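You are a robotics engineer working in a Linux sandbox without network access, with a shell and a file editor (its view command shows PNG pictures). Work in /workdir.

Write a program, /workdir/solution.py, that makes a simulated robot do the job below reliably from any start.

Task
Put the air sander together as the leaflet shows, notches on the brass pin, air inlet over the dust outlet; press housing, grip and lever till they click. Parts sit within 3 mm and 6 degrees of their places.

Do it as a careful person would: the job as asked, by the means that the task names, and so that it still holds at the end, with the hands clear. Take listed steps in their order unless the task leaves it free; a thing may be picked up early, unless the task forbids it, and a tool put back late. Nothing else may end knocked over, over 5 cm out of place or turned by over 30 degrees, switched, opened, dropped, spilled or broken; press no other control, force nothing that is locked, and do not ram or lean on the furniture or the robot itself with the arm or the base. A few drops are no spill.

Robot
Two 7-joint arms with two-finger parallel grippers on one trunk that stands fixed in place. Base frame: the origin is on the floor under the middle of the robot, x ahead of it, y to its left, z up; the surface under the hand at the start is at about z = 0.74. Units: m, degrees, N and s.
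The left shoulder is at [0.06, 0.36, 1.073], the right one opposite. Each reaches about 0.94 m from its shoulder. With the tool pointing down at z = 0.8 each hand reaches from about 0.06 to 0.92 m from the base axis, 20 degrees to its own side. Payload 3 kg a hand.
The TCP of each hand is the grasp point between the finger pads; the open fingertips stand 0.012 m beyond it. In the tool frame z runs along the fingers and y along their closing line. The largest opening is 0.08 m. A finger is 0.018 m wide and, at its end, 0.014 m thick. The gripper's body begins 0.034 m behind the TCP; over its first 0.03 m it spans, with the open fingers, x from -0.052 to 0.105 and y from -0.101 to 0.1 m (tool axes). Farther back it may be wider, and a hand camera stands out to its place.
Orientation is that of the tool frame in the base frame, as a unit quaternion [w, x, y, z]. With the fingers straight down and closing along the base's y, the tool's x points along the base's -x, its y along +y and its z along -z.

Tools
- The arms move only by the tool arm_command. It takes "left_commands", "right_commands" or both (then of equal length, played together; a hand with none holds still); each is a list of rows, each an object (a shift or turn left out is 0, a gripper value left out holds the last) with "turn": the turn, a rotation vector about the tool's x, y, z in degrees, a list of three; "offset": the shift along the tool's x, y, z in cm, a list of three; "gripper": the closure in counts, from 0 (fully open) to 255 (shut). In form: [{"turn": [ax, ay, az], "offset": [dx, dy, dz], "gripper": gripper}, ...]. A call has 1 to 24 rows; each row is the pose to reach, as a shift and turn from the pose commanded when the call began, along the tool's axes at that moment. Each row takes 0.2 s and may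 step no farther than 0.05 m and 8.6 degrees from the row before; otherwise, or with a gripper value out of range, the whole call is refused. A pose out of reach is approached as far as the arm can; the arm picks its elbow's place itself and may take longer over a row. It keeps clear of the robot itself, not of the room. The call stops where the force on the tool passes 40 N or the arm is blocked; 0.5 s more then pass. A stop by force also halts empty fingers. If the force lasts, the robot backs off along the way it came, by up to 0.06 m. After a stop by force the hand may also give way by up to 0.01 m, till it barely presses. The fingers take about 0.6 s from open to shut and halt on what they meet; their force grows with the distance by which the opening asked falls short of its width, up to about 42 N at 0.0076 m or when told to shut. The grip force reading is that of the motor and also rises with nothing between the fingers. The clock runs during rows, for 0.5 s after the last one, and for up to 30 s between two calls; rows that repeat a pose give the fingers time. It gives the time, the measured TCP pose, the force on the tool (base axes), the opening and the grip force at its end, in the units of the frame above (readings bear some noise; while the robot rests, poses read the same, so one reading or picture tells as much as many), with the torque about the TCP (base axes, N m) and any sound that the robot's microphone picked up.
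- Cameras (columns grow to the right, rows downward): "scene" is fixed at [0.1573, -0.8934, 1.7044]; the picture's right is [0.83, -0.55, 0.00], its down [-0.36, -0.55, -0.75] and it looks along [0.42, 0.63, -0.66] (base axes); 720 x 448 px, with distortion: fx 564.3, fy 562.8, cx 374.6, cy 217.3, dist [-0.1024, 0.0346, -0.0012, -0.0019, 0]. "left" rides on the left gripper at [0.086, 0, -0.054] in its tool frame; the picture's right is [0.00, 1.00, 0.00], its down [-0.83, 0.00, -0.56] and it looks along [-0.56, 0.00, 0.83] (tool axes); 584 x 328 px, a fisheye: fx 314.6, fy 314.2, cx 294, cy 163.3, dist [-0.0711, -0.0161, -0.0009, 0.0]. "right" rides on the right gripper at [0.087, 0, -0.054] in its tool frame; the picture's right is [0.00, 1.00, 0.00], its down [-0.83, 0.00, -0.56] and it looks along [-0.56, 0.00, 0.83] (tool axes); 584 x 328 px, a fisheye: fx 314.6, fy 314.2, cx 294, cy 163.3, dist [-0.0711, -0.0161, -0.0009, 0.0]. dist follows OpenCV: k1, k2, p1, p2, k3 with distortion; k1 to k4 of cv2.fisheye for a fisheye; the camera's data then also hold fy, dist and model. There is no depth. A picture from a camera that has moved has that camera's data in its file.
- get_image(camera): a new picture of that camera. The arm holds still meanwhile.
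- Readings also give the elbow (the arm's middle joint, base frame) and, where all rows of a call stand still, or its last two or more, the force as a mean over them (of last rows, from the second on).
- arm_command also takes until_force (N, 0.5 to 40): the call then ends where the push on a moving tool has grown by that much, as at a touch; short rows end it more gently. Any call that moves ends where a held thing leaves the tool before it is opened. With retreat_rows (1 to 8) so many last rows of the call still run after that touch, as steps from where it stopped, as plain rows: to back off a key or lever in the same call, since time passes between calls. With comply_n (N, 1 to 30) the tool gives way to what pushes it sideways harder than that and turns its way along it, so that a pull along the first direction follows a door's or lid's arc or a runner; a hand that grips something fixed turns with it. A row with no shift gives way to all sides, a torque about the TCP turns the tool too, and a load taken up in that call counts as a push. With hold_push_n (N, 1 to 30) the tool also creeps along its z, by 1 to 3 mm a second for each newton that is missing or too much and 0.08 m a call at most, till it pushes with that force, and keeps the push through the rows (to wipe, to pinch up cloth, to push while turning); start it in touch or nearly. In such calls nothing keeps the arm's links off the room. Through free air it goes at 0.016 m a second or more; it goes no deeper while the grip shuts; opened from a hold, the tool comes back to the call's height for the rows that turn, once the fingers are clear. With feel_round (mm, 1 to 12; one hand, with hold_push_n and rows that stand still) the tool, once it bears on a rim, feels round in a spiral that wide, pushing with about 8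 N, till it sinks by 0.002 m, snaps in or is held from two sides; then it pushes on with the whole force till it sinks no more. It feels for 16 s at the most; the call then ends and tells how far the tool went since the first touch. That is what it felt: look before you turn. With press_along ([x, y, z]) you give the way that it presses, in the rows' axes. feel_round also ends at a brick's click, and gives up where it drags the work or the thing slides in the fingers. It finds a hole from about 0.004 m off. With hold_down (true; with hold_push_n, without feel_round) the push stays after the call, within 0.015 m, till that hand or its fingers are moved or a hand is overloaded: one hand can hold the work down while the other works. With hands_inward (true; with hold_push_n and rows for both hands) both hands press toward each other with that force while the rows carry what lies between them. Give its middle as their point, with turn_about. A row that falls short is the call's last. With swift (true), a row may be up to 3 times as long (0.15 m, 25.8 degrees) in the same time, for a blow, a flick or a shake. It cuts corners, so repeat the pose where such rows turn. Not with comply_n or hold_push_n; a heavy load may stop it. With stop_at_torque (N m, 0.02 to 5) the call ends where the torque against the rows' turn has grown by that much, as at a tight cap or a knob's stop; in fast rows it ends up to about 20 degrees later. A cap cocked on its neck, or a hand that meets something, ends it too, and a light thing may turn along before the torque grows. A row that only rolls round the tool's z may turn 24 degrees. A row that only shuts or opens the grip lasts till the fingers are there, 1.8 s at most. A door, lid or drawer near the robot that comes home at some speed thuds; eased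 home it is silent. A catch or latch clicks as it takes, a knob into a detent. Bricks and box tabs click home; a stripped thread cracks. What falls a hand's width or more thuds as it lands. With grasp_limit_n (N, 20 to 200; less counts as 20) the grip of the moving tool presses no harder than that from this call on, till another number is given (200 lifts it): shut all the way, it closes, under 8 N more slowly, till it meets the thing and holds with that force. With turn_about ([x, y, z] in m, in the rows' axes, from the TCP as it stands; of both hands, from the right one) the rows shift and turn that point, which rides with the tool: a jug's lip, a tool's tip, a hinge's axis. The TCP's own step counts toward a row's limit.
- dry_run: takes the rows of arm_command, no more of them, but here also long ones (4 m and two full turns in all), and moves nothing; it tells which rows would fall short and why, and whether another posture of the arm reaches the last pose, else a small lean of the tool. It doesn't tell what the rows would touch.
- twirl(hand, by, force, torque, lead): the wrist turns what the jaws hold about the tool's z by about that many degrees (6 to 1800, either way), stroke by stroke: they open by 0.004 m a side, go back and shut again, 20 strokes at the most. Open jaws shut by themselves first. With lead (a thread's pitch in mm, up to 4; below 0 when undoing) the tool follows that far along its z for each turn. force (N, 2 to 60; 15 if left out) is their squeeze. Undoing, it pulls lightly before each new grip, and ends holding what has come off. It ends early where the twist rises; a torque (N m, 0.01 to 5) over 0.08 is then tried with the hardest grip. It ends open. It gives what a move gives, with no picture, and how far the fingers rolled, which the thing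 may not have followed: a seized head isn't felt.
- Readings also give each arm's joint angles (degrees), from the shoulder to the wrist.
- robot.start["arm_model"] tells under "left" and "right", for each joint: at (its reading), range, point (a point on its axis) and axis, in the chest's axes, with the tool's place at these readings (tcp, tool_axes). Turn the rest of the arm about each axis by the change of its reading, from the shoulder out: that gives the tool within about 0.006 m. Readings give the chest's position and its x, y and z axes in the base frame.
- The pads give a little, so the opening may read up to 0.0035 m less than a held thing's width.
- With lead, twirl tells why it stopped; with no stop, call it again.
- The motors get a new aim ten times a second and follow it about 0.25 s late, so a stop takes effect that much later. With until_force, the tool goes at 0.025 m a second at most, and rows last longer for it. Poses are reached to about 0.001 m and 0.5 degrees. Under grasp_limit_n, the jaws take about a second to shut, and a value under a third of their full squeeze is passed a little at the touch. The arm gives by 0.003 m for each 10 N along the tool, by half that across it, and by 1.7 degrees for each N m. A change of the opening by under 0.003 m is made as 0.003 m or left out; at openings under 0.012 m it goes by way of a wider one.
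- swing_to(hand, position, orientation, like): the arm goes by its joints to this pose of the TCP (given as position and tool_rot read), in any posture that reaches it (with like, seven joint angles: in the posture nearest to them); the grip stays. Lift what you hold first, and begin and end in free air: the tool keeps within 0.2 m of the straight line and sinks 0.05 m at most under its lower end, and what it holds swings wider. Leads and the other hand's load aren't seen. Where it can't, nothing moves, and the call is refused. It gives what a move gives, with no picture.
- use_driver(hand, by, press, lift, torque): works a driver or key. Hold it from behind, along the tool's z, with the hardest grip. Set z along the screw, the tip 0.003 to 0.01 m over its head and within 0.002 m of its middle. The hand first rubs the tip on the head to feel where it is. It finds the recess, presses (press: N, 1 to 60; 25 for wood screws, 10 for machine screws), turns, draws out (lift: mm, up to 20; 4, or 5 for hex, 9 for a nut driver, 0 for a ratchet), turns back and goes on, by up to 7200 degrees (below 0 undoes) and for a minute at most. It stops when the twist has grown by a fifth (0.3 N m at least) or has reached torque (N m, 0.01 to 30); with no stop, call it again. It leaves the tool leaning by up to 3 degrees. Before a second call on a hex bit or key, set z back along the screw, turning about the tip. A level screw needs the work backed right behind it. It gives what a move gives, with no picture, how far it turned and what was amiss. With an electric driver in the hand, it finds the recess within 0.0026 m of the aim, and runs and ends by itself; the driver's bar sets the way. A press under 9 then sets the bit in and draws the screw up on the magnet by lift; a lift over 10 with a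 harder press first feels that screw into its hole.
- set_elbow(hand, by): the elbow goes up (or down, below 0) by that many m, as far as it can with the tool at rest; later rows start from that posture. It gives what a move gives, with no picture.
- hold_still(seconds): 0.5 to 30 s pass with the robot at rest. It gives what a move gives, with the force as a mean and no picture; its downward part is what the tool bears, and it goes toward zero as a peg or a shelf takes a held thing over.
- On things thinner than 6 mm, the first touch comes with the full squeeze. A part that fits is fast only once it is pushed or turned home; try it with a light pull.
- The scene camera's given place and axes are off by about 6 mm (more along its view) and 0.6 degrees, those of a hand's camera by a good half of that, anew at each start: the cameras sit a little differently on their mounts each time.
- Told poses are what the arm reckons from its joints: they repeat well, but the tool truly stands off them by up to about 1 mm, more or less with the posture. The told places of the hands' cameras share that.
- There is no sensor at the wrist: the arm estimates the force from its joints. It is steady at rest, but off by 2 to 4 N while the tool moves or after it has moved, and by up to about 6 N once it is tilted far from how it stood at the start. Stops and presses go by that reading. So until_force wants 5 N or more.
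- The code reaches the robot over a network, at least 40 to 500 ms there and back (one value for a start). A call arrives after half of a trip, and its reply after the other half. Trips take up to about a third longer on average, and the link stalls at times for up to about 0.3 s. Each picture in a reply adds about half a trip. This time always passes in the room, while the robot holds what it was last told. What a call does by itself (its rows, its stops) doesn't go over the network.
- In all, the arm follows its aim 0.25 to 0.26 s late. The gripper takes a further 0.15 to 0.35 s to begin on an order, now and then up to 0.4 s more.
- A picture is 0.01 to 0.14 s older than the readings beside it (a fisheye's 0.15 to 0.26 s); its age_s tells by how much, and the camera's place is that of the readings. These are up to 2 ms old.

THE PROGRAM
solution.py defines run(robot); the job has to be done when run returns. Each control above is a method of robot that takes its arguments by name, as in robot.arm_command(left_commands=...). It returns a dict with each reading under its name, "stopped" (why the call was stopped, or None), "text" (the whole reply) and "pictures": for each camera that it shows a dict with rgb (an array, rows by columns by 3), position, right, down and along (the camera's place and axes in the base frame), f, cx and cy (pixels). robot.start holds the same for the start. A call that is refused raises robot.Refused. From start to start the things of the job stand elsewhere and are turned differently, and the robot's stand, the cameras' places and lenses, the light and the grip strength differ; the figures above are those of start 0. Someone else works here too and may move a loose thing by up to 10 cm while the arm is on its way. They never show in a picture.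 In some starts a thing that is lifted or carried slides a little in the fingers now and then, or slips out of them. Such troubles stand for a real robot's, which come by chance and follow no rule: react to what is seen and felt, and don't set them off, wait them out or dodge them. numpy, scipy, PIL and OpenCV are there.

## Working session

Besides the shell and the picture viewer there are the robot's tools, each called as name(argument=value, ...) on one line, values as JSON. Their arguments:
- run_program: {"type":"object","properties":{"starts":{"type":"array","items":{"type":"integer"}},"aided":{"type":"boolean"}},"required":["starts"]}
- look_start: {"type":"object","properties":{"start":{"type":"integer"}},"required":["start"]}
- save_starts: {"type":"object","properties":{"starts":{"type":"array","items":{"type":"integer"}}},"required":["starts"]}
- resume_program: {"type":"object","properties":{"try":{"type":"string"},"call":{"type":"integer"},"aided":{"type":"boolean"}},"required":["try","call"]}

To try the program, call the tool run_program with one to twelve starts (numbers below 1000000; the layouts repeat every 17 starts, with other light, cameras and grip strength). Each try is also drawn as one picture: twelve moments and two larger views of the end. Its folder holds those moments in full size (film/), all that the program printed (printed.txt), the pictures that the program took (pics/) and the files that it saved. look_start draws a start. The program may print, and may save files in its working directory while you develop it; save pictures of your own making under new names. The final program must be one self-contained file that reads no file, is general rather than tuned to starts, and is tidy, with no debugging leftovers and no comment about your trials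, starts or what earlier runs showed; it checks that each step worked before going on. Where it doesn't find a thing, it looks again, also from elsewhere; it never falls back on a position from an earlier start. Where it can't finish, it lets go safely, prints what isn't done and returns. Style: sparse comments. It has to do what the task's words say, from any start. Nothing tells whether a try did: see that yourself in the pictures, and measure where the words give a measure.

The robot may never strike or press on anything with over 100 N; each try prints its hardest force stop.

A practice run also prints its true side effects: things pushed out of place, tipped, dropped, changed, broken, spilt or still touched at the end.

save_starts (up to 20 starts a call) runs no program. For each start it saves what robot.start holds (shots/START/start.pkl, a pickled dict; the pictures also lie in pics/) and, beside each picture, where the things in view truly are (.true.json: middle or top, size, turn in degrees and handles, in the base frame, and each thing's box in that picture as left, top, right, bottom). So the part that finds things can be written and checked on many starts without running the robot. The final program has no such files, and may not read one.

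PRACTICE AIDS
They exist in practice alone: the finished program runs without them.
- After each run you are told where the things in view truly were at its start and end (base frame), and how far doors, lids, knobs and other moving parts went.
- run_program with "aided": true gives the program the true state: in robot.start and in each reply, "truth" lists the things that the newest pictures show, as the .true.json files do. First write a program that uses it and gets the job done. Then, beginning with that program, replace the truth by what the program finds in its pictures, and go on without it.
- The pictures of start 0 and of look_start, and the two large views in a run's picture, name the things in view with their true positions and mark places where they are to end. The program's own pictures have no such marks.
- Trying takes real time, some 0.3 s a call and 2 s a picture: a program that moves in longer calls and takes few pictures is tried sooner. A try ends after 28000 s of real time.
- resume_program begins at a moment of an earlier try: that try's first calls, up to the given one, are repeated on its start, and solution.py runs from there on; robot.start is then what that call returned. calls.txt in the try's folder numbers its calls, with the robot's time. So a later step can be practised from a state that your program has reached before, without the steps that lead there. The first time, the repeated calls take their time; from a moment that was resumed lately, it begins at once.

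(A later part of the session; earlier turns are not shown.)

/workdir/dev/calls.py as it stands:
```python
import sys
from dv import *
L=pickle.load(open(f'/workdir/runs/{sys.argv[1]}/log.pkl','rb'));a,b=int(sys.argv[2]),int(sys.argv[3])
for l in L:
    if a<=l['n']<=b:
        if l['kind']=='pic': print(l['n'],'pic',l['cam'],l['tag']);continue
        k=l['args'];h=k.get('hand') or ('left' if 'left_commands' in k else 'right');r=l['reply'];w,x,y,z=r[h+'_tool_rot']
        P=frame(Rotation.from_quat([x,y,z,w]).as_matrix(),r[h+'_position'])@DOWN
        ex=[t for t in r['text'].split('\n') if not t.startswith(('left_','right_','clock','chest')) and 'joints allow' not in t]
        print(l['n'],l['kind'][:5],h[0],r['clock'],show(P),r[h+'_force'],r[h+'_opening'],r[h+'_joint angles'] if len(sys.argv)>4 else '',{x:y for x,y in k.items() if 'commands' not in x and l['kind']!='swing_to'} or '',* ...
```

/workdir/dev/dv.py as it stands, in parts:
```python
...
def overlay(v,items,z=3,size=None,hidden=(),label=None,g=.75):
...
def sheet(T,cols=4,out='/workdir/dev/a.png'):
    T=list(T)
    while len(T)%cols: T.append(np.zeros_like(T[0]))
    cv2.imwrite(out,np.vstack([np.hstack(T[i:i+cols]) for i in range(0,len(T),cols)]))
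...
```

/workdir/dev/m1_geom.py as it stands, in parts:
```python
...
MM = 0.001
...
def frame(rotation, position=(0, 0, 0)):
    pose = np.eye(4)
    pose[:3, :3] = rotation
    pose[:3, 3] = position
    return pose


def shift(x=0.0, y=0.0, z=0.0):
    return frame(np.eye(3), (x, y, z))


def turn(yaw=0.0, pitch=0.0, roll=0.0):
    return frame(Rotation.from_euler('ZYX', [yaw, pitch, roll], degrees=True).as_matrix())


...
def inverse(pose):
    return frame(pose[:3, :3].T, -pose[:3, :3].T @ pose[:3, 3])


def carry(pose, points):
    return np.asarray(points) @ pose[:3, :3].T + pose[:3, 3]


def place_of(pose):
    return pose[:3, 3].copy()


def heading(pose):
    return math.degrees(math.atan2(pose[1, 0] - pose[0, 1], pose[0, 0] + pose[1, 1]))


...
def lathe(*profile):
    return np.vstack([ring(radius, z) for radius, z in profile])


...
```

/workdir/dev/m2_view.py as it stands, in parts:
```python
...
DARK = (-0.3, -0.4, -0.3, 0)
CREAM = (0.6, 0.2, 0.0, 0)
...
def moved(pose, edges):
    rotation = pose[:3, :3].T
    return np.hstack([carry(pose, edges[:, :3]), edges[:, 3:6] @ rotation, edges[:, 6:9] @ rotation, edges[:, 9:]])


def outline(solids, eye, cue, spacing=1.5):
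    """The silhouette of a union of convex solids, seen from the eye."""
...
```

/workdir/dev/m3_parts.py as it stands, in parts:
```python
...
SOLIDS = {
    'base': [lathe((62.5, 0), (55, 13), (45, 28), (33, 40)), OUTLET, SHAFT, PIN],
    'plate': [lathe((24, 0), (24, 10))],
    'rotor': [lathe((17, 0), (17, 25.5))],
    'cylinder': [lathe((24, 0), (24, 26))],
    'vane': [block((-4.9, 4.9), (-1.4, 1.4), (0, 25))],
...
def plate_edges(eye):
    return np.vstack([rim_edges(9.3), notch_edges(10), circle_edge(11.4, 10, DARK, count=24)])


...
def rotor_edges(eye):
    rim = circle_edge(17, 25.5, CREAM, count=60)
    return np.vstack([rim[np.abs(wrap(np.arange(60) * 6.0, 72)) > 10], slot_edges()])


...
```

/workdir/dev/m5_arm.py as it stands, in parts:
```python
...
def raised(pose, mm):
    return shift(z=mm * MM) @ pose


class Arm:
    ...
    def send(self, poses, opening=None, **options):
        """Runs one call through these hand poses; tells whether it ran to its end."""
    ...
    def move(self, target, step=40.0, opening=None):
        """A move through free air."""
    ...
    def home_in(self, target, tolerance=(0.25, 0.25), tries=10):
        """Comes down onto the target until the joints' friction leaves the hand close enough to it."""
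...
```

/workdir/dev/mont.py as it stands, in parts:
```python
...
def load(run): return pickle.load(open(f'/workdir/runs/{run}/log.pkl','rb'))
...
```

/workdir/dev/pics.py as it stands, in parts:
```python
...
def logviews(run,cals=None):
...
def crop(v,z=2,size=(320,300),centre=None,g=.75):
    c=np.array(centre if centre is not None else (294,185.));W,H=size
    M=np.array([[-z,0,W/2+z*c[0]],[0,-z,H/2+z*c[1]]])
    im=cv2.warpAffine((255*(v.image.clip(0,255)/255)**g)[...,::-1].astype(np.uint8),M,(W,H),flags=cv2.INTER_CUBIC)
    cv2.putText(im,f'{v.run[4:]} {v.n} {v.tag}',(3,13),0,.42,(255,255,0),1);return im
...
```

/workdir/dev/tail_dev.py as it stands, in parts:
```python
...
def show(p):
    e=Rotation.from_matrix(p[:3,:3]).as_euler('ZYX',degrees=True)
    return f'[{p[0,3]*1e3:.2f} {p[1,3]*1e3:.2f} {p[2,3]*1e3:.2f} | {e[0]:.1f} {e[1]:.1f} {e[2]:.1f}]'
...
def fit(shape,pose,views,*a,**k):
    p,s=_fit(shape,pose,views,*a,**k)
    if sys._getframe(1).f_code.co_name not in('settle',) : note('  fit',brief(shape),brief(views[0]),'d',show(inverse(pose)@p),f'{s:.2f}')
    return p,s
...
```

View /workdir/dev/a.png

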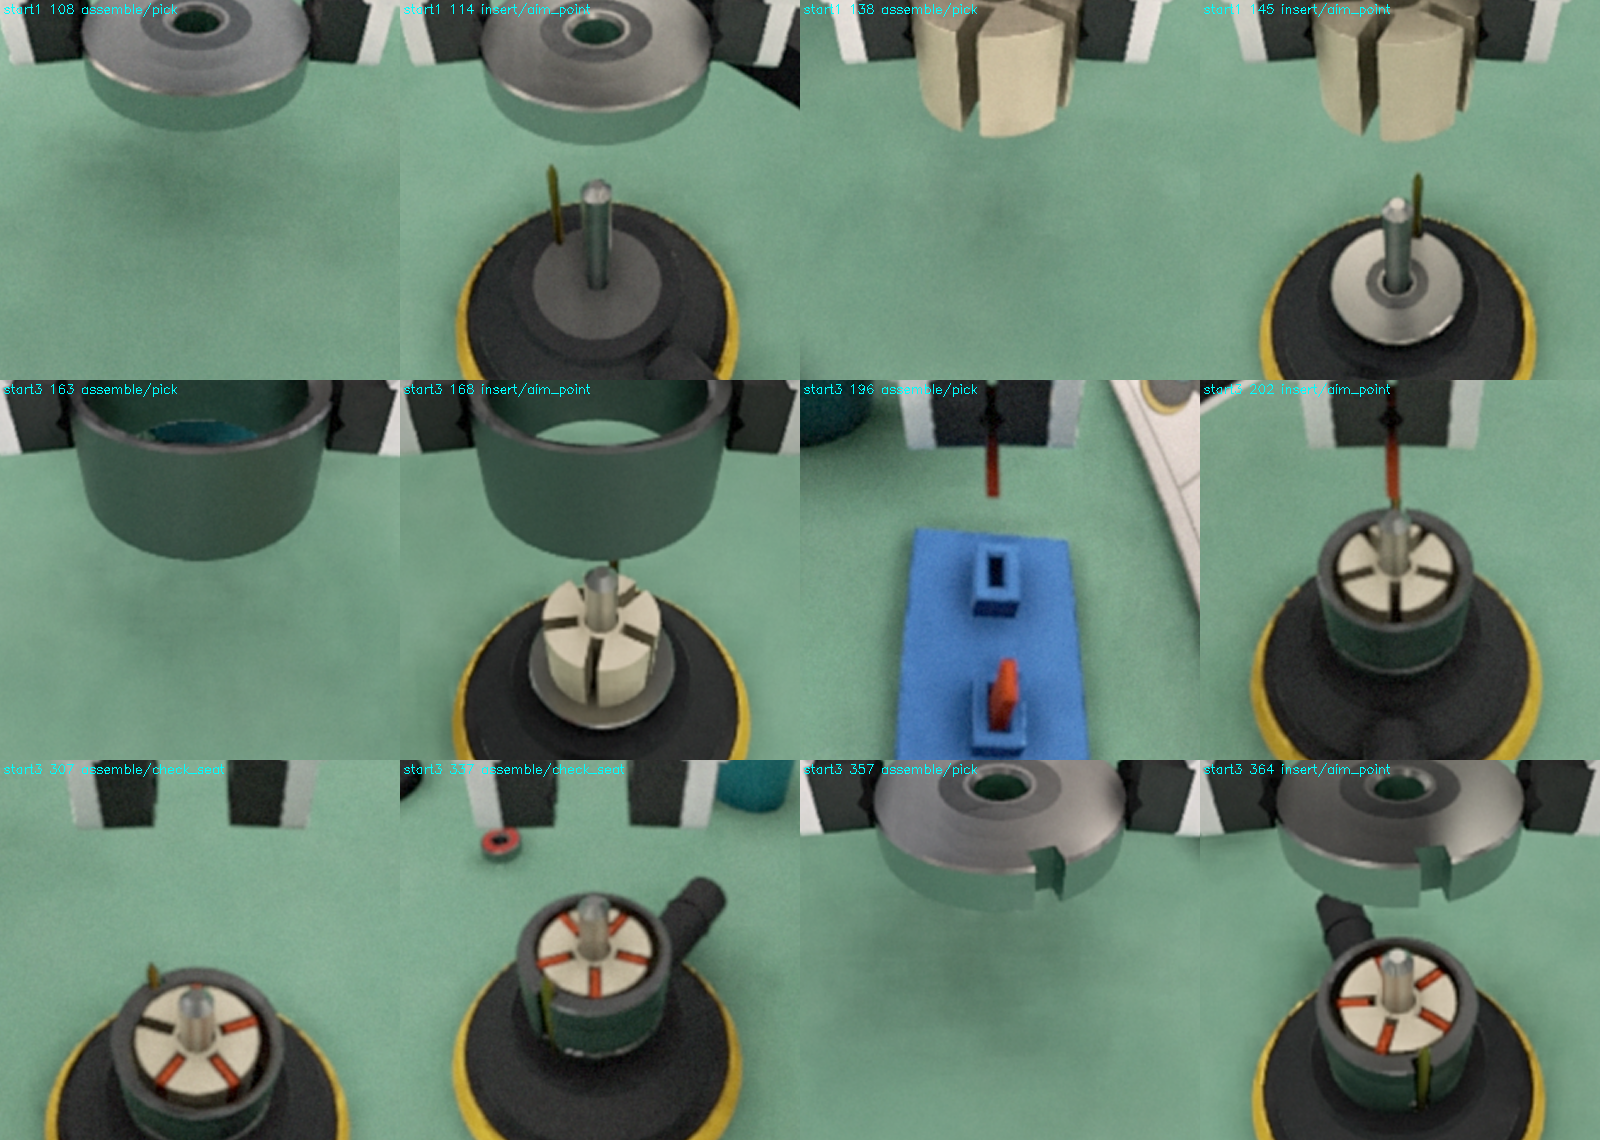

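```bash
cd /workdir/dev; cat > h1.py <<'EOF'
from pics import *
def in_hand(shape,held): return lambda eye: moved(held,shape(carry(inverse(held),eye)))
def plate_h(eye):
    o=outline([lathe((24,0.7),(24,9.3),(23.3,0))],eye,DARK)
    return np.vstack([plate_edges(eye),o[o[:,2]<1*MM]])
def rotor_h(eye):
    o=outline(SOLIDS['rotor'],eye,CREAM)
    return np.vstack([rotor_edges(eye),o[o[:,2]<20*MM]])
T=[]
for run,ns,sh in (('013_start1',(108,114),plate_h),('013_start1',(138,145),rotor_h),('013_start3',(357,364),plate_h),('013_start3',(107,112),plate_h)):
    V=logviews(run);held=V[ns[0]].load[1]
    for n in ns:
        v=V[n];s=in_hand(sh,held)
        for sig in ((3,.3,3,.3,5,3),(3,.3,3,.3,0,3),(0,.3,3,.3,5,3)):
            p,share=fit(s,np.eye(4),[v],sig,(10,6,4,3,2,2),held=True);print(run,n,show(p),round(share,2),v.opening)
            if sig[0] and sig[4]: T.append(overlay(v,[(s,v.hand@p)],None,(400,300),label=f'{n}'))
        for t in v.truth:
            if np.linalg.norm(np.array(t['centre'])-place_of(v.hand))<.03: print('   ',{k:x for k,x in t.items() if k not in('box',)},(carry(inverse(v.hand),t['centre'])*1000))
sheet(T,4)
EOF
python3 h1.py
```

```text
013_start1 108 [-0.20 -0.08 0.33 | 0.4 -0.4 0.0] 0.98 0.0467
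013_start1 108 [-0.42 -0.09 0.52 | 0.2 -0.0 0.0] 0.98 0.0467
013_start1 108 [0.00 -0.09 0.15 | 0.4 -0.5 -0.0] 0.98 0.0467
    {'name': 'end plate', 'centre': [0.583, 0.157, 0.785], 'size': [0.048, 0.048, 0.01], 'yaw': -105.0, 'tilt': 0, 'foot_top_z': [0.78, 0.79]} [  0.22  -0.89 -10.4 ]
013_start1 114 [-2.34 -0.12 -0.83 | -2.1 -2.0 0.0] 0.85 0.0464
013_start1 114 [-2.91 -0.07 -0.32 | -1.4 0.0 0.0] 0.72 0.0464
013_start1 114 [0.00 -0.03 -2.72 | -1.7 -3.7 0.1] 0.56 0.0464
    {'name': 'end plate', 'centre': [0.404, 0.078, 0.886], 'size': [0.048, 0.048, 0.01], 'yaw': 81.0, 'tilt': 1, 'foot_top_z': [0.88, 0.892]} [ -1.28  -0.53 -11.81]
013_start1 138 [0.51 -0.06 -0.43 | 0.0 -0.6 -0.0] 0.82 0.0329
013_start1 138 [0.78 -0.01 -0.59 | -0.1 -0.0 -0.0] 0.77 0.0329
013_start1 138 [0.00 -0.08 -0.10 | 0.1 -1.1 -0.0] 0.8 0.0329
    {'name': 'slotted rotor', 'centre': [0.725, 0.23, 0.793], 'size': [0.034, 0.034, 0.026], 'yaw': -118.0, 'tilt': 0, 'foot_top_z': [0.78, 0.806]} [  0.52  -0.58 -11.3 ]
013_start1 145 [0.55 -0.01 -1.86 | -0.4 -0.8 0.1] 0.75 0.0327
013_start1 145 [0.70 -0.02 -1.91 | -0.4 0.0 0.0] 0.7 0.0327
013_start1 145 [0.00 -0.04 -1.51 | -0.5 -0.9 0.0] 0.7 0.0327
    {'name': 'slotted rotor', 'centre': [0.403, 0.076, 0.893], 'size': [0.034, 0.034, 0.026], 'yaw': -131.0, 'tilt': 0, 'foot_top_z': [0.88, 0.906]} [ -0.58  -0.66 -12.9 ]
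013_start3 357 [-0.09 0.03 0.34 | -0.0 -0.5 -0.0] 0.92 0.0467
013_start3 357 [-0.30 0.03 0.53 | -0.2 -0.0 -0.0] 0.92 0.0467
013_start3 357 [0.00 0.03 0.27 | -0.0 -0.6 -0.0] 0.92 0.0467
    {'name': 'end plate', 'centre': [0.799, 0.305, 0.785], 'size': [0.048, 0.048, 0.01], 'yaw': -41.0, 'tilt': 0, 'foot_top_z': [0.78, 0.79]} [  0.46   0.22 -10.42]
013_start3 364 [1.64 0.07 -0.91 | -1.1 1.5 0.0] 0.83 0.0465
013_start3 364 [2.35 0.08 -1.73 | -3.2 0.0 0.0] 0.75 0.0465
013_start3 364 [0.00 0.07 0.47 | 1.1 2.6 0.0] 0.7 0.0465
    {'name': 'end plate', 'centre': [0.499, 0.104, 0.886], 'size': [0.048, 0.048, 0.01], 'yaw': -54.0, 'tilt': 2, 'foot_top_z': [0.88, 0.892]} [  1.52   0.5  -12.31]
013_start3 107 [-0.50 -0.00 0.37 | 0.1 -0.5 0.0] 0.97 0.0469
013_start3 107 [-0.71 -0.00 0.57 | 0.1 -0.0 0.0] 0.98 0.0469
013_start3 107 [0.00 -0.00 -0.07 | 0.1 -0.9 0.0] 0.97 0.0469
    {'name': 'end plate', 'centre': [0.566, 0.251, 0.785], 'size': [0.048, 0.048, 0.01], 'yaw': -25.0, 'tilt': 0, 'foot_top_z': [0.78, 0.79]} [  0.24   0.75 -10.72]
013_start3 112 [-0.54 -0.04 0.42 | -0.5 -0.4 0.1] 0.84 0.0469
013_start3 112 [-0.75 -0.03 0.62 | -0.4 0.0 0.1] 0.84 0.0469
013_start3 112 [0.00 -0.06 -0.06 | -0.7 -0.9 0.1] 0.84 0.0469
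    {'name': 'end plate', 'centre': [0.498, 0.105, 0.887], 'size': [0.048, 0.048, 0.01], 'yaw': -49.0, 'tilt': 0, 'foot_top_z': [0.881, 0.892]} [ -0.07  -0.19 -10.12]
```

View /workdir/dev/a.png

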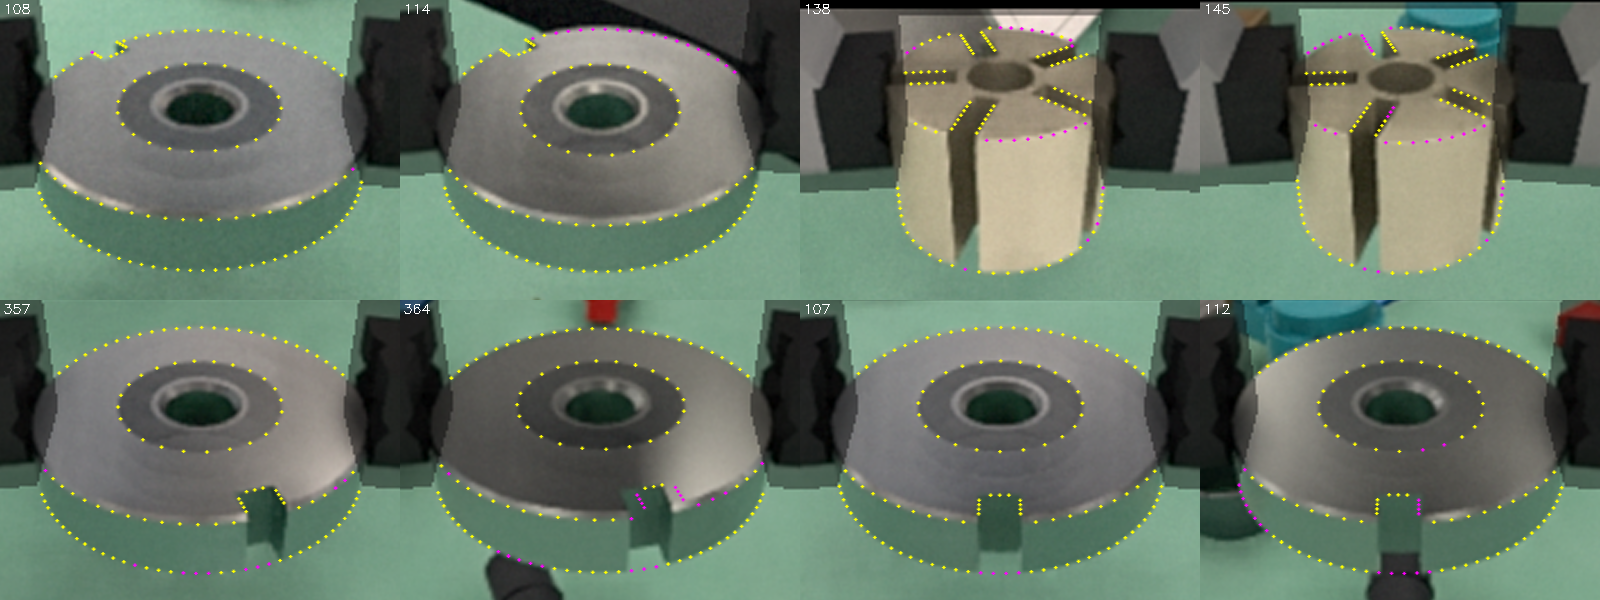

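```bash
cd /workdir/dev; python3 calls.py 013_start1 145 183 | cut -c1-150; python3 pics.py 4 4 013_start1:114,145,121 013_start3:112,142,149,168,175
```

```text
145 pic left insert/aim_point
146 arm_c l 223.9 [404.10 74.10 870.30 | -77.5 -0.1 0.2] [0.1, -0.4, -1.4] 0.0327  
147 arm_c l 225.8 [404.30 73.60 863.40 | -77.5 -0.1 0.2] [0.1, 0.0, -0.3] 0.0327  
148 arm_c l 227.6 [404.40 74.70 860.60 | -77.5 -0.1 0.2] [-0.7, 0.1, 0.2] 0.0327  {'until_force': 7.0} stopped in row 5 (left hand): the force on the 
149 arm_c l 228.9 [404.00 73.80 865.10 | -77.5 -0.1 0.2] [-0.9, -0.1, -1.4] 0.0327  
150 arm_c l 230.9 [404.80 73.20 862.90 | -77.5 -0.4 -0.1] [-1.0, 0.2, -1.3] 0.0327  
151 arm_c l 232.8 [404.40 74.30 863.10 | -77.5 -0.4 -0.1] [-0.3, -0.4, -0.9] 0.0327  
152 arm_c l 234.6 [404.10 74.50 860.50 | -77.5 -0.4 -0.1] [-0.6, -0.6, -1.2] 0.0327  {'until_force': 7.0} stopped in row 5 (left hand): the force on t
153 arm_c l 235.9 [404.10 74.70 864.60 | -77.5 -0.4 -0.1] [-1.1, -0.6, -1.7] 0.0327  
154 arm_c l 237.8 [404.90 73.90 863.00 | -77.1 -0.1 -0.1] [-0.2, -1.0, -0.8] 0.0327  
155 arm_c l 239.7 [404.20 74.50 862.80 | -77.1 -0.1 -0.1] [0.4, -0.6, -0.5] 0.0327  
156 arm_c l 241.5 [403.80 74.90 859.30 | -77.1 -0.1 -0.1] [0.4, 0.6, -1.3] 0.0327  {'until_force': 7.0} stopped in row 5 (left hand): the force on the
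157 arm_c l 242.8 [403.40 74.00 865.40 | -77.1 -0.1 -0.1] [-0.4, 0.3, -1.3] 0.0327  
158 arm_c l 244.8 [404.20 73.40 864.00 | -77.7 0.0 -0.2] [-0.3, 0.7, -0.9] 0.0327  
159 arm_c l 246.7 [403.80 74.10 862.90 | -77.7 0.0 -0.2] [0.2, 0.4, -1.6] 0.0327  
160 arm_c l 248.4 [403.70 74.40 859.80 | -77.7 0.0 -0.2] [0.3, 0.0, -0.5] 0.0327  {'until_force': 7.0} stopped in row 5 (left hand): the force on the 
161 arm_c l 249.7 [403.70 73.40 864.40 | -77.7 0.0 -0.2] [0.3, -0.6, -1.6] 0.0327  
162 arm_c l 251.7 [403.90 72.40 863.10 | -77.7 -0.4 0.2] [0.1, -1.2, -0.1] 0.0327  
163 arm_c l 253.6 [403.70 73.40 863.20 | -77.7 -0.4 0.2] [0.6, -0.3, -0.3] 0.0327  
164 arm_c l 255.4 [403.50 74.20 860.10 | -77.7 -0.4 0.2] [1.2, -1.0, -0.7] 0.0327  {'until_force': 7.0} stopped in row 5 (left hand): the force on the
165 arm_c l 256.7 [403.00 73.40 864.60 | -77.7 -0.4 0.2] [1.2, -0.4, -1.1] 0.0327  
166 arm_c l 258.6 [404.90 72.10 863.40 | -77.1 0.0 -0.2] [1.2, -0.1, 0.5] 0.0327  
167 arm_c l 260.6 [404.20 73.10 862.80 | -77.1 0.0 -0.2] [0.7, -0.2, -0.2] 0.0327  
168 arm_c l 262.6 [404.10 73.90 858.30 | -77.1 0.2 -0.1] [0.3, 2.2, -1.7] 0.0327  {'until_force': 7.0} stopped in row 6 (left hand): the force on the 
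169 arm_c l 263.9 [404.30 73.60 865.80 | -77.1 0.0 -0.2] [0.4, 0.0, -1.2] 0.0327  
170 arm_c l 265.9 [404.50 73.00 863.30 | -77.7 -0.4 0.2] [0.5, 0.2, -0.7] 0.0327  
171 arm_c l 267.9 [405.00 73.20 863.20 | -77.7 -0.4 0.2] [1.0, 0.2, -1.0] 0.0327  
172 arm_c l 269.9 [404.60 73.40 862.80 | -77.7 -0.4 0.2] [0.4, 0.7, -1.0] 0.0327  
173 arm_c l 271.9 [405.00 73.60 863.10 | -77.7 -0.4 0.2] [1.2, -0.2, -0.8] 0.0327  
174 arm_c l 273.8 [404.70 73.90 859.30 | -77.7 -0.4 0.0] [0.3, 0.8, 0.1] 0.0327  {'until_force': 7.0} stopped in row 6 (left hand): the force on the t
175 arm_c l 275.1 [404.80 73.70 864.50 | -77.7 -0.4 0.2] [1.6, 0.5, -1.2] 0.0327  
176 arm_c l 277.0 [404.70 74.50 862.80 | -77.1 0.1 -0.1] [1.0, 0.4, -0.3] 0.0327  
177 arm_c l 279.0 [404.70 75.00 863.30 | -77.1 0.1 -0.1] [1.2, 0.7, 0.4] 0.0327  
178 arm_c l 282.3 [403.70 74.90 848.90 | -77.1 -0.2 -0.1] [0.6, 0.9, -0.5] 0.0327  {'until_force': 7.0} stopped in row 13 (left hand): the force on th
179 arm_c l 284.2 [404.60 75.00 864.70 | -77.1 -0.1 -0.1] [0.6, 0.3, -1.1] 0.0327  
180 arm_c l 286.1 [404.50 74.80 863.30 | -77.7 0.0 -0.2] [1.0, -0.3, -0.5] 0.0327  
181 arm_c l 288.1 [403.60 74.30 862.80 | -77.7 0.0 -0.2] [0.9, 0.0, -0.3] 0.0327  
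182 arm_c l 291.5 [403.20 75.00 849.00 | -77.7 -0.1 -0.1] [0.8, 0.9, -0.7] 0.0327  {'until_force': 7.0} stopped in row 12 (left hand): the force on th
183 arm_c l 293.4 [402.90 74.60 865.40 | -77.7 0.0 -0.2] [0.6, 0.3, -0.8] 0.0327  
```

View /workdir/dev/a.png

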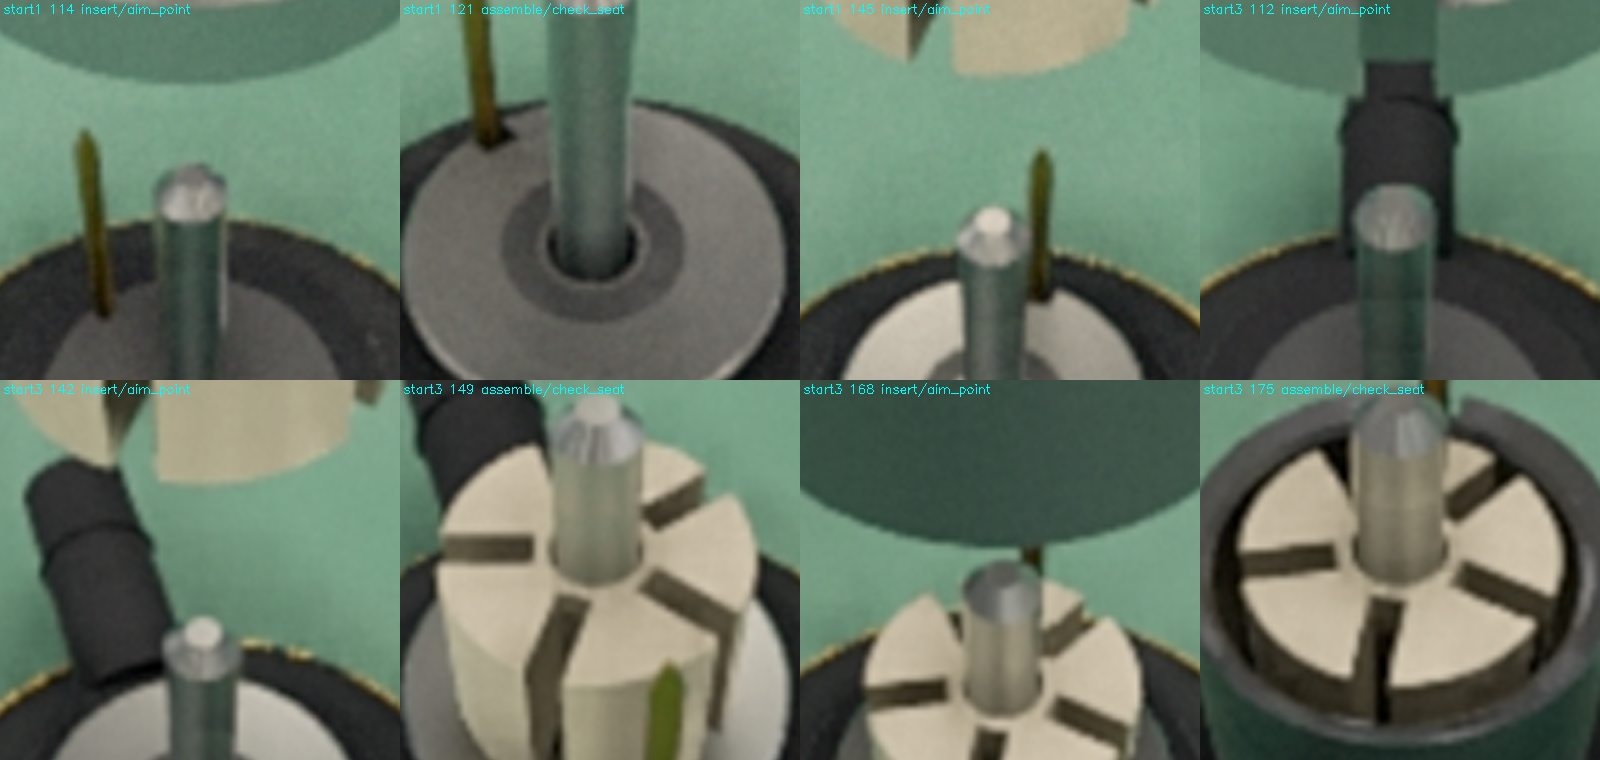

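```bash
cd /workdir/dev; head -c 600 ../runs/013_start1/calls.txt; grep -n "^14[5-7]" ../runs/013_start1/calls.txt | cut -c1-200
cat > exp.sh <<'EOF'
#!/bin/bash
cd /workdir/dev
cat m1_geom.py m2_view.py m3_parts.py m4_find.py m5_arm.py m6_plan.py m7_job.py $1 tail_dev.py > /workdir/solution.py
EOF
chmod +x exp.sh
cat > ex8.py <<'EOF'

def run(robot):
    arm=Arm(robot,'left');P=arm.pose
    R=frame(turn(heading(P))[:3,:3]);centre=shift(.40355,.0755,.863)@R
    for dx,dy in ((0,0),(-1.,0),(-1.8,0),(1.8,0)):
        top=centre@shift(dx*MM,dy*MM)
        arm.move(raised(top,6));arm.home_in(top);print('offset',dx,dy,show(inverse(centre)@arm.pose));a0=arm.aim
        for d in (2,4,5,6,7,8,10,12,14,16,18,21,25):
            arm.send([raised(a0,-d)]*1);f=R[:3,:3].T@robot.last['left_force']
            print('  ',d,np.round(place_of(inverse(centre)@arm.pose)*1e3,1),np.round(f,1))
            if f[2]>22: break
        arm.move(raised(a0,6),4)
EOF
./exp.sh ex8.py
```

```text
1 2.1 s swing_to
2 3.7 s swing_to
3 5.1 s swing_to
4 6.2 s arm_command
5 6.4 s get_image
6 8.1 s swing_to
7 9.8 s swing_to
8 10.9 s arm_command
9 11.2 s get_image
10 12.9 s swing_to
11 14.4 s swing_to
12 16.8 s swing_to
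13 18.2 s swing_to
14 19.4 s arm_command
15 19.7 s get_image
16 21.3 s swing_to
17 22.7 s swing_to
18 23.8 s arm_command
19 24.1 s get_image
20 25.8 s swing_to
21 27.4 s swing_to
22 28.7 s arm_command
23 29.0 s get_image
24 31.3 s swing_to
25 32.6 s swing_to
26 34.6 s arm_command
27 34.8 s get_image
28 45.3 s swing_to
29 46.8 s swing_to
30 48.2 s swing_to
31 49.4 s arm_command
145:145 222.6 s get_image
146:146 223.9 s arm_command
147:147 225.8 s arm_command
```

resume_program(try="013_start1", call=146, aided=true)

```text
start 1: the program ran to its end; ended at 308 s after 70 calls; force stops 0; side effects: as rotor is still touched; picture: runs/014_start1/film.png
truly, at the start (base frame, m): sander base middle [0.404, 0.088, 0.788], turned 85.0 degrees; end plate middle [0.752, 0.33, 0.745], turned 152.0 degrees; end plate middle [0.583, 0.157, 0.745], turned -105.0 degrees; motor cylinder middle [0.482, 0.285, 0.753], turned 42.0 degrees; slotted rotor middle [0.725, 0.231, 0.753], turned -118.0 degrees; rotor vane middle [0.671, -0.01, 0.759], turned -85.0 degrees; rotor vane middle [0.674, -0.05, 0.759], turned -85.0 degrees; rotor vane middle [0.677, -0.09, 0.759], turned -85.0 degrees; rotor vane middle [0.681, -0.13, 0.759], turned -85.0 degrees; rotor vane middle [0.684, -0.17, 0.759], turned -85.0 degrees; ball bearing middle [0.408, 0.255, 0.744], turned -19.0 degrees; sander housing middle [0.424, -0.199, 0.774], turned -107.0 degrees; palm grip middle [0.61, 0.336, 0.749], turned 19.0 degrees; throttle lever middle [0.652, -0.332, 0.746], turned 0.0 degrees; lever rest middle [0.6, -0.235, 0.747], turned -90.0 degrees; vane stand middle [0.677, -0.09, 0.747], turned -85.0 degrees
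truly, at the end (base frame, m): sander base middle [0.404, 0.087, 0.788], turned 85.0 degrees; end plate middle [0.752, 0.33, 0.745], turned 152.0 degrees; end plate middle [0.403, 0.075, 0.785], turned 83.0 degrees; motor cylinder middle [0.482, 0.285, 0.753], turned 42.0 degrees; slotted rotor middle [0.404, 0.074, 0.857], turned -131.0 degrees; rotor vane middle [0.671, -0.01, 0.759], turned -85.0 degrees; rotor vane middle [0.674, -0.05, 0.759], turned -85.0 degrees; rotor vane middle [0.677, -0.09, 0.759], turned -85.0 degrees; rotor vane middle [0.681, -0.13, 0.759], turned -85.0 degrees; rotor vane middle [0.684, -0.17, 0.759], turned -85.0 degrees; ball bearing middle [0.408, 0.255, 0.744], turned -19.0 degrees; sander housing middle [0.424, -0.199, 0.774], turned -107.0 degrees; palm grip middle [0.61, 0.336, 0.749], turned 19.0 degrees; throttle lever middle [0.652, -0.332, 0.746], turned 0.0 degrees; vane stand middle [0.677, -0.09, 0.747], turned -85.0 degrees; lever rest middle [0.6, -0.235, 0.747], turned -90.0 degrees
offset 0 0 [0.25 0.20 0.20 | -0.2 0.1 -0.5]
   2 [ 0.6  0.3 -1.9] [ 0.7 -0.2 -0.9]
   4 [-0.   0.3 -3.7] [-0.8 -0.   0.2]
   5 [-0.2  0.3 -4.1] [-1.2 -0.4  1.1]
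   6 [-0.4  0.1 -6.6] [-0.2 -0.3 -1. ]
   7 [-0.4  0.2 -6.3] [-0.3 -0.4 -1.1]
   8 [-0.3  0.2 -7.4] [ 0.1 -0.1 -1.2]
   10 [-0.3  0.3 -9.4] [ 0.1 -0.3 -0.9]
   12 [ -0.5  -0.1 -11.9] [-0.3 -0.3 -1.2]
   14 [ -0.5   0.2 -13.7] [-0.2 -0.5 -1.4]
   16 [ -0.4  -0.2 -15.4] [-0.1 -0.4 -1.8]
   18 [ -0.4   0.2 -17.8] [-0.4 -0.3 -1.7]
   21 [ -0.4   0.1 -20.3] [-0.7 -0.5 -1.7]
   25 [ -0.6  -0.  -24.9] [-0.6 -0.9 -1.4]
offset -1.0 0 [-0.89 0.15 0.00 | -0.2 0.1 -0.5]
   2 [-0.9  0.1 -2.4] [-0.5  0.1 -0.6]
   4 [-0.9  0.  -4.6] [-0.5  0.1 -0.4]
   5 [-1.  -0.  -5.9] [-0.9  0.4 -0.4]
   6 [-0.9 -0.  -6.9] [-0.6  0.3 -0.7]
   7 [-0.9 -0.  -6.7] [-0.6  0.3 -0.5]
   8 [-0.8  0.1 -8.5] [-0.7  0.4 -0.5]
   10 [-0.8  0.3 -9.9] [-0.7  0.6 -0.5]
   12 [ -1.    0.3 -11.8] [-1.1  0.7  0. ]
   14 [ -0.8   0.1 -14.5] [-1.3  0.7 -0.3]
   16 [ -1.    0.1 -16.9] [-1.2  0.7 -0.6]
   18 [ -0.8   0.1 -18.4] [-1.   0.8 -0.9]
   21 [ -1.    0.3 -21.1] [-1.1  0.9 -1. ]
   25 [ -0.9   0.  -25.3] [-1.6  0.2 -0.9]
offset -1.8 0 [-1.56 -0.11 0.20 | -0.2 0.1 -0.5]
   2 [-1.5 -0.2 -1.8] [-1.1  0.7 -0.1]
   4 [-1.5 -0.1 -4.2] [-0.7  0.6 -0.3]
   5 [-1.3 -0.3 -4.9] [ 0.   0.6 -0.2]
   6 [-1.2  0.  -6.2] [-0.2  0.7 -0.1]
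   7 [-1.1 -0.1 -7.1] [-0.5  0.4 -0.1]
   8 [-1.1 -0.1 -8.3] [-0.4 -0.   0. ]
   10 [-1.4 -0.3 -9.6] [ 1.8  1.6 -0.4]
   12 [ -1.2  -0.1 -11.8] [0.1 0.7 0.3]
   14 [ -1.3   0.  -13.9] [-0.2  0.2  0.2]
   16 [ -1.2  -0.2 -15.8] [-0.8  0.3  0.1]
   18 [ -1.2  -0.2 -17.9] [1.6 2.  0.1]
   21 [ -1.2   0.2 -21.3] [ 0.6  0.5 -0.3]
   25 [ -1.1  -0.  -24.7] [ 0.6  0.2 -0.3]
offset 1.8 0 [2.05 0.01 0.40 | -0.2 0.1 -0.5]
   2 [ 1.6 -0.  -1.8] [-2.2  0.4  1.7]
   4 [ 1.1  0.1 -2.5] [-3.2  1.1  3.6]
   5 [ 0.6  0.2 -3.2] [-4.7  0.3  5.6]
   6 [ 1.1  0.1 -3.4] [-5.   0.7  5.4]
   7 [ 0.9 -0.2 -4.3] [-4.9  1.5  5.6]
   8 [ 0.8  0.4 -8. ] [-3.2  2.8  0.3]
   10 [  0.7   0.3 -10.4] [-3.8  1.2  0.9]
   12 [  1.1   0.1 -11.2] [-4.1  1.4  1. ]
   14 [  0.9   0.3 -13.7] [-3.6  0.7  1.8]
   16 [  1.4  -0.2 -15.8] [-3.9  1.2  1.5]
   18 [  0.9  -0.2 -17. ] [-3.7  0.4  1.1]
   21 [  0.5  -0.3 -19.6] [-4.3  0.5  4.6]
   25 [  1.5  -0.3 -23.7] [-4.4  1.7  4.1]
calls 70 clock 308.0 troubles []
```

```bash
cd /workdir/dev; cut -c1-150 ../runs/013_start0/trace.txt | grep -A200 "assemble vane 1" | grep "settle\|best_grip\|lower\|!\|X\|vane_edges"; python3 pics.py 2.2 4 013_start0:pick,inspect >/dev/null; python3 - <<'EOF'
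from pics import *
V=logviews('013_start0');vs=[v for n,v in V.items() if n>175 and ('pick' in v.tag or 'inspect' in v.tag)]
sheet([crop(v,1.4,(400,400),(294,170)) for v in vs[:12]],4)
EOF
```

```text
 186       settle vane -> ([788.60 -114.15 746.30 | 90.9 0.0 0.0] 0.95)
 186   = best_grip  -> Grip(right [-3.00 5.06 30.51 | 0.0 0.0 -11.0] 180)
 190       settle vane -> ([788.82 -114.41 746.30 | 91.0 0.0 0.0] 0.92)
 193    = lower 2.50 -> 0.11
 196       fit vane_edges view196 d [0.01 0.00 0.01 | 0.0 0.0 0.0] 0.81
 201        fit vane_edges view201 d [0.01 -0.05 0.01 | 0.0 0.0 0.0] 0.78
 206    = lower 1.00 -> -0.21
 213       settle vane -> ([786.25 -154.38 746.30 | 90.0 0.0 0.0] 0.81)
 213   = best_grip  -> Grip(right [-3.00 6.41 30.21 | 0.0 0.0 -14.0] 180)
 217       settle vane -> ([786.70 -154.79 746.30 | 90.0 0.0 0.0] 0.85)
 220    = lower 2.50 -> 0.04
 223       fit vane_edges view223 d [0.00 0.05 0.01 | 0.0 0.0 0.0] 0.82
 228        fit vane_edges view228 d [0.00 -0.09 0.00 | 0.0 0.0 0.0] 0.75
 231    = lower 1.00 -> 0.35
 239       settle vane -> ([789.21 -193.68 746.30 | 90.0 0.0 0.0] 1.00)
 239   = best_grip  -> Grip(right [-3.00 6.41 30.21 | 0.0 0.0 -14.0] 180)
 243       settle vane -> ([789.82 -193.54 746.30 | 90.0 0.0 0.0] 0.72)
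 246    = lower 2.50 -> 0.28
 249       fit vane_edges view249 d [0.01 0.01 0.01 | 0.0 0.0 0.0] 0.89
 255        fit vane_edges view255 d [0.01 -0.05 0.01 | 0.0 0.0 0.0] 0.82
 260    = lower 1.00 -> 0.22
 268       settle vane -> ([786.42 -233.37 746.30 | 90.0 0.0 0.0] 0.69)
 268       settle vane -> ([786.44 -233.41 746.30 | 90.0 0.0 0.0] 0.69)
 272       settle vane -> ([786.84 -235.87 746.30 | 90.0 0.0 0.0] 0.79)
 272   = best_grip  -> Grip(right [3.00 6.41 30.21 | 0.0 0.0 -14.0] 0)
 276       settle vane -> ([787.04 -235.04 746.30 | 90.0 0.0 0.0] 0.56)
 276   X pick Trouble('the vane has moved')
 276  X assemble Trouble('the vane has moved')
 276 X work Trouble('the vane has moved')
```

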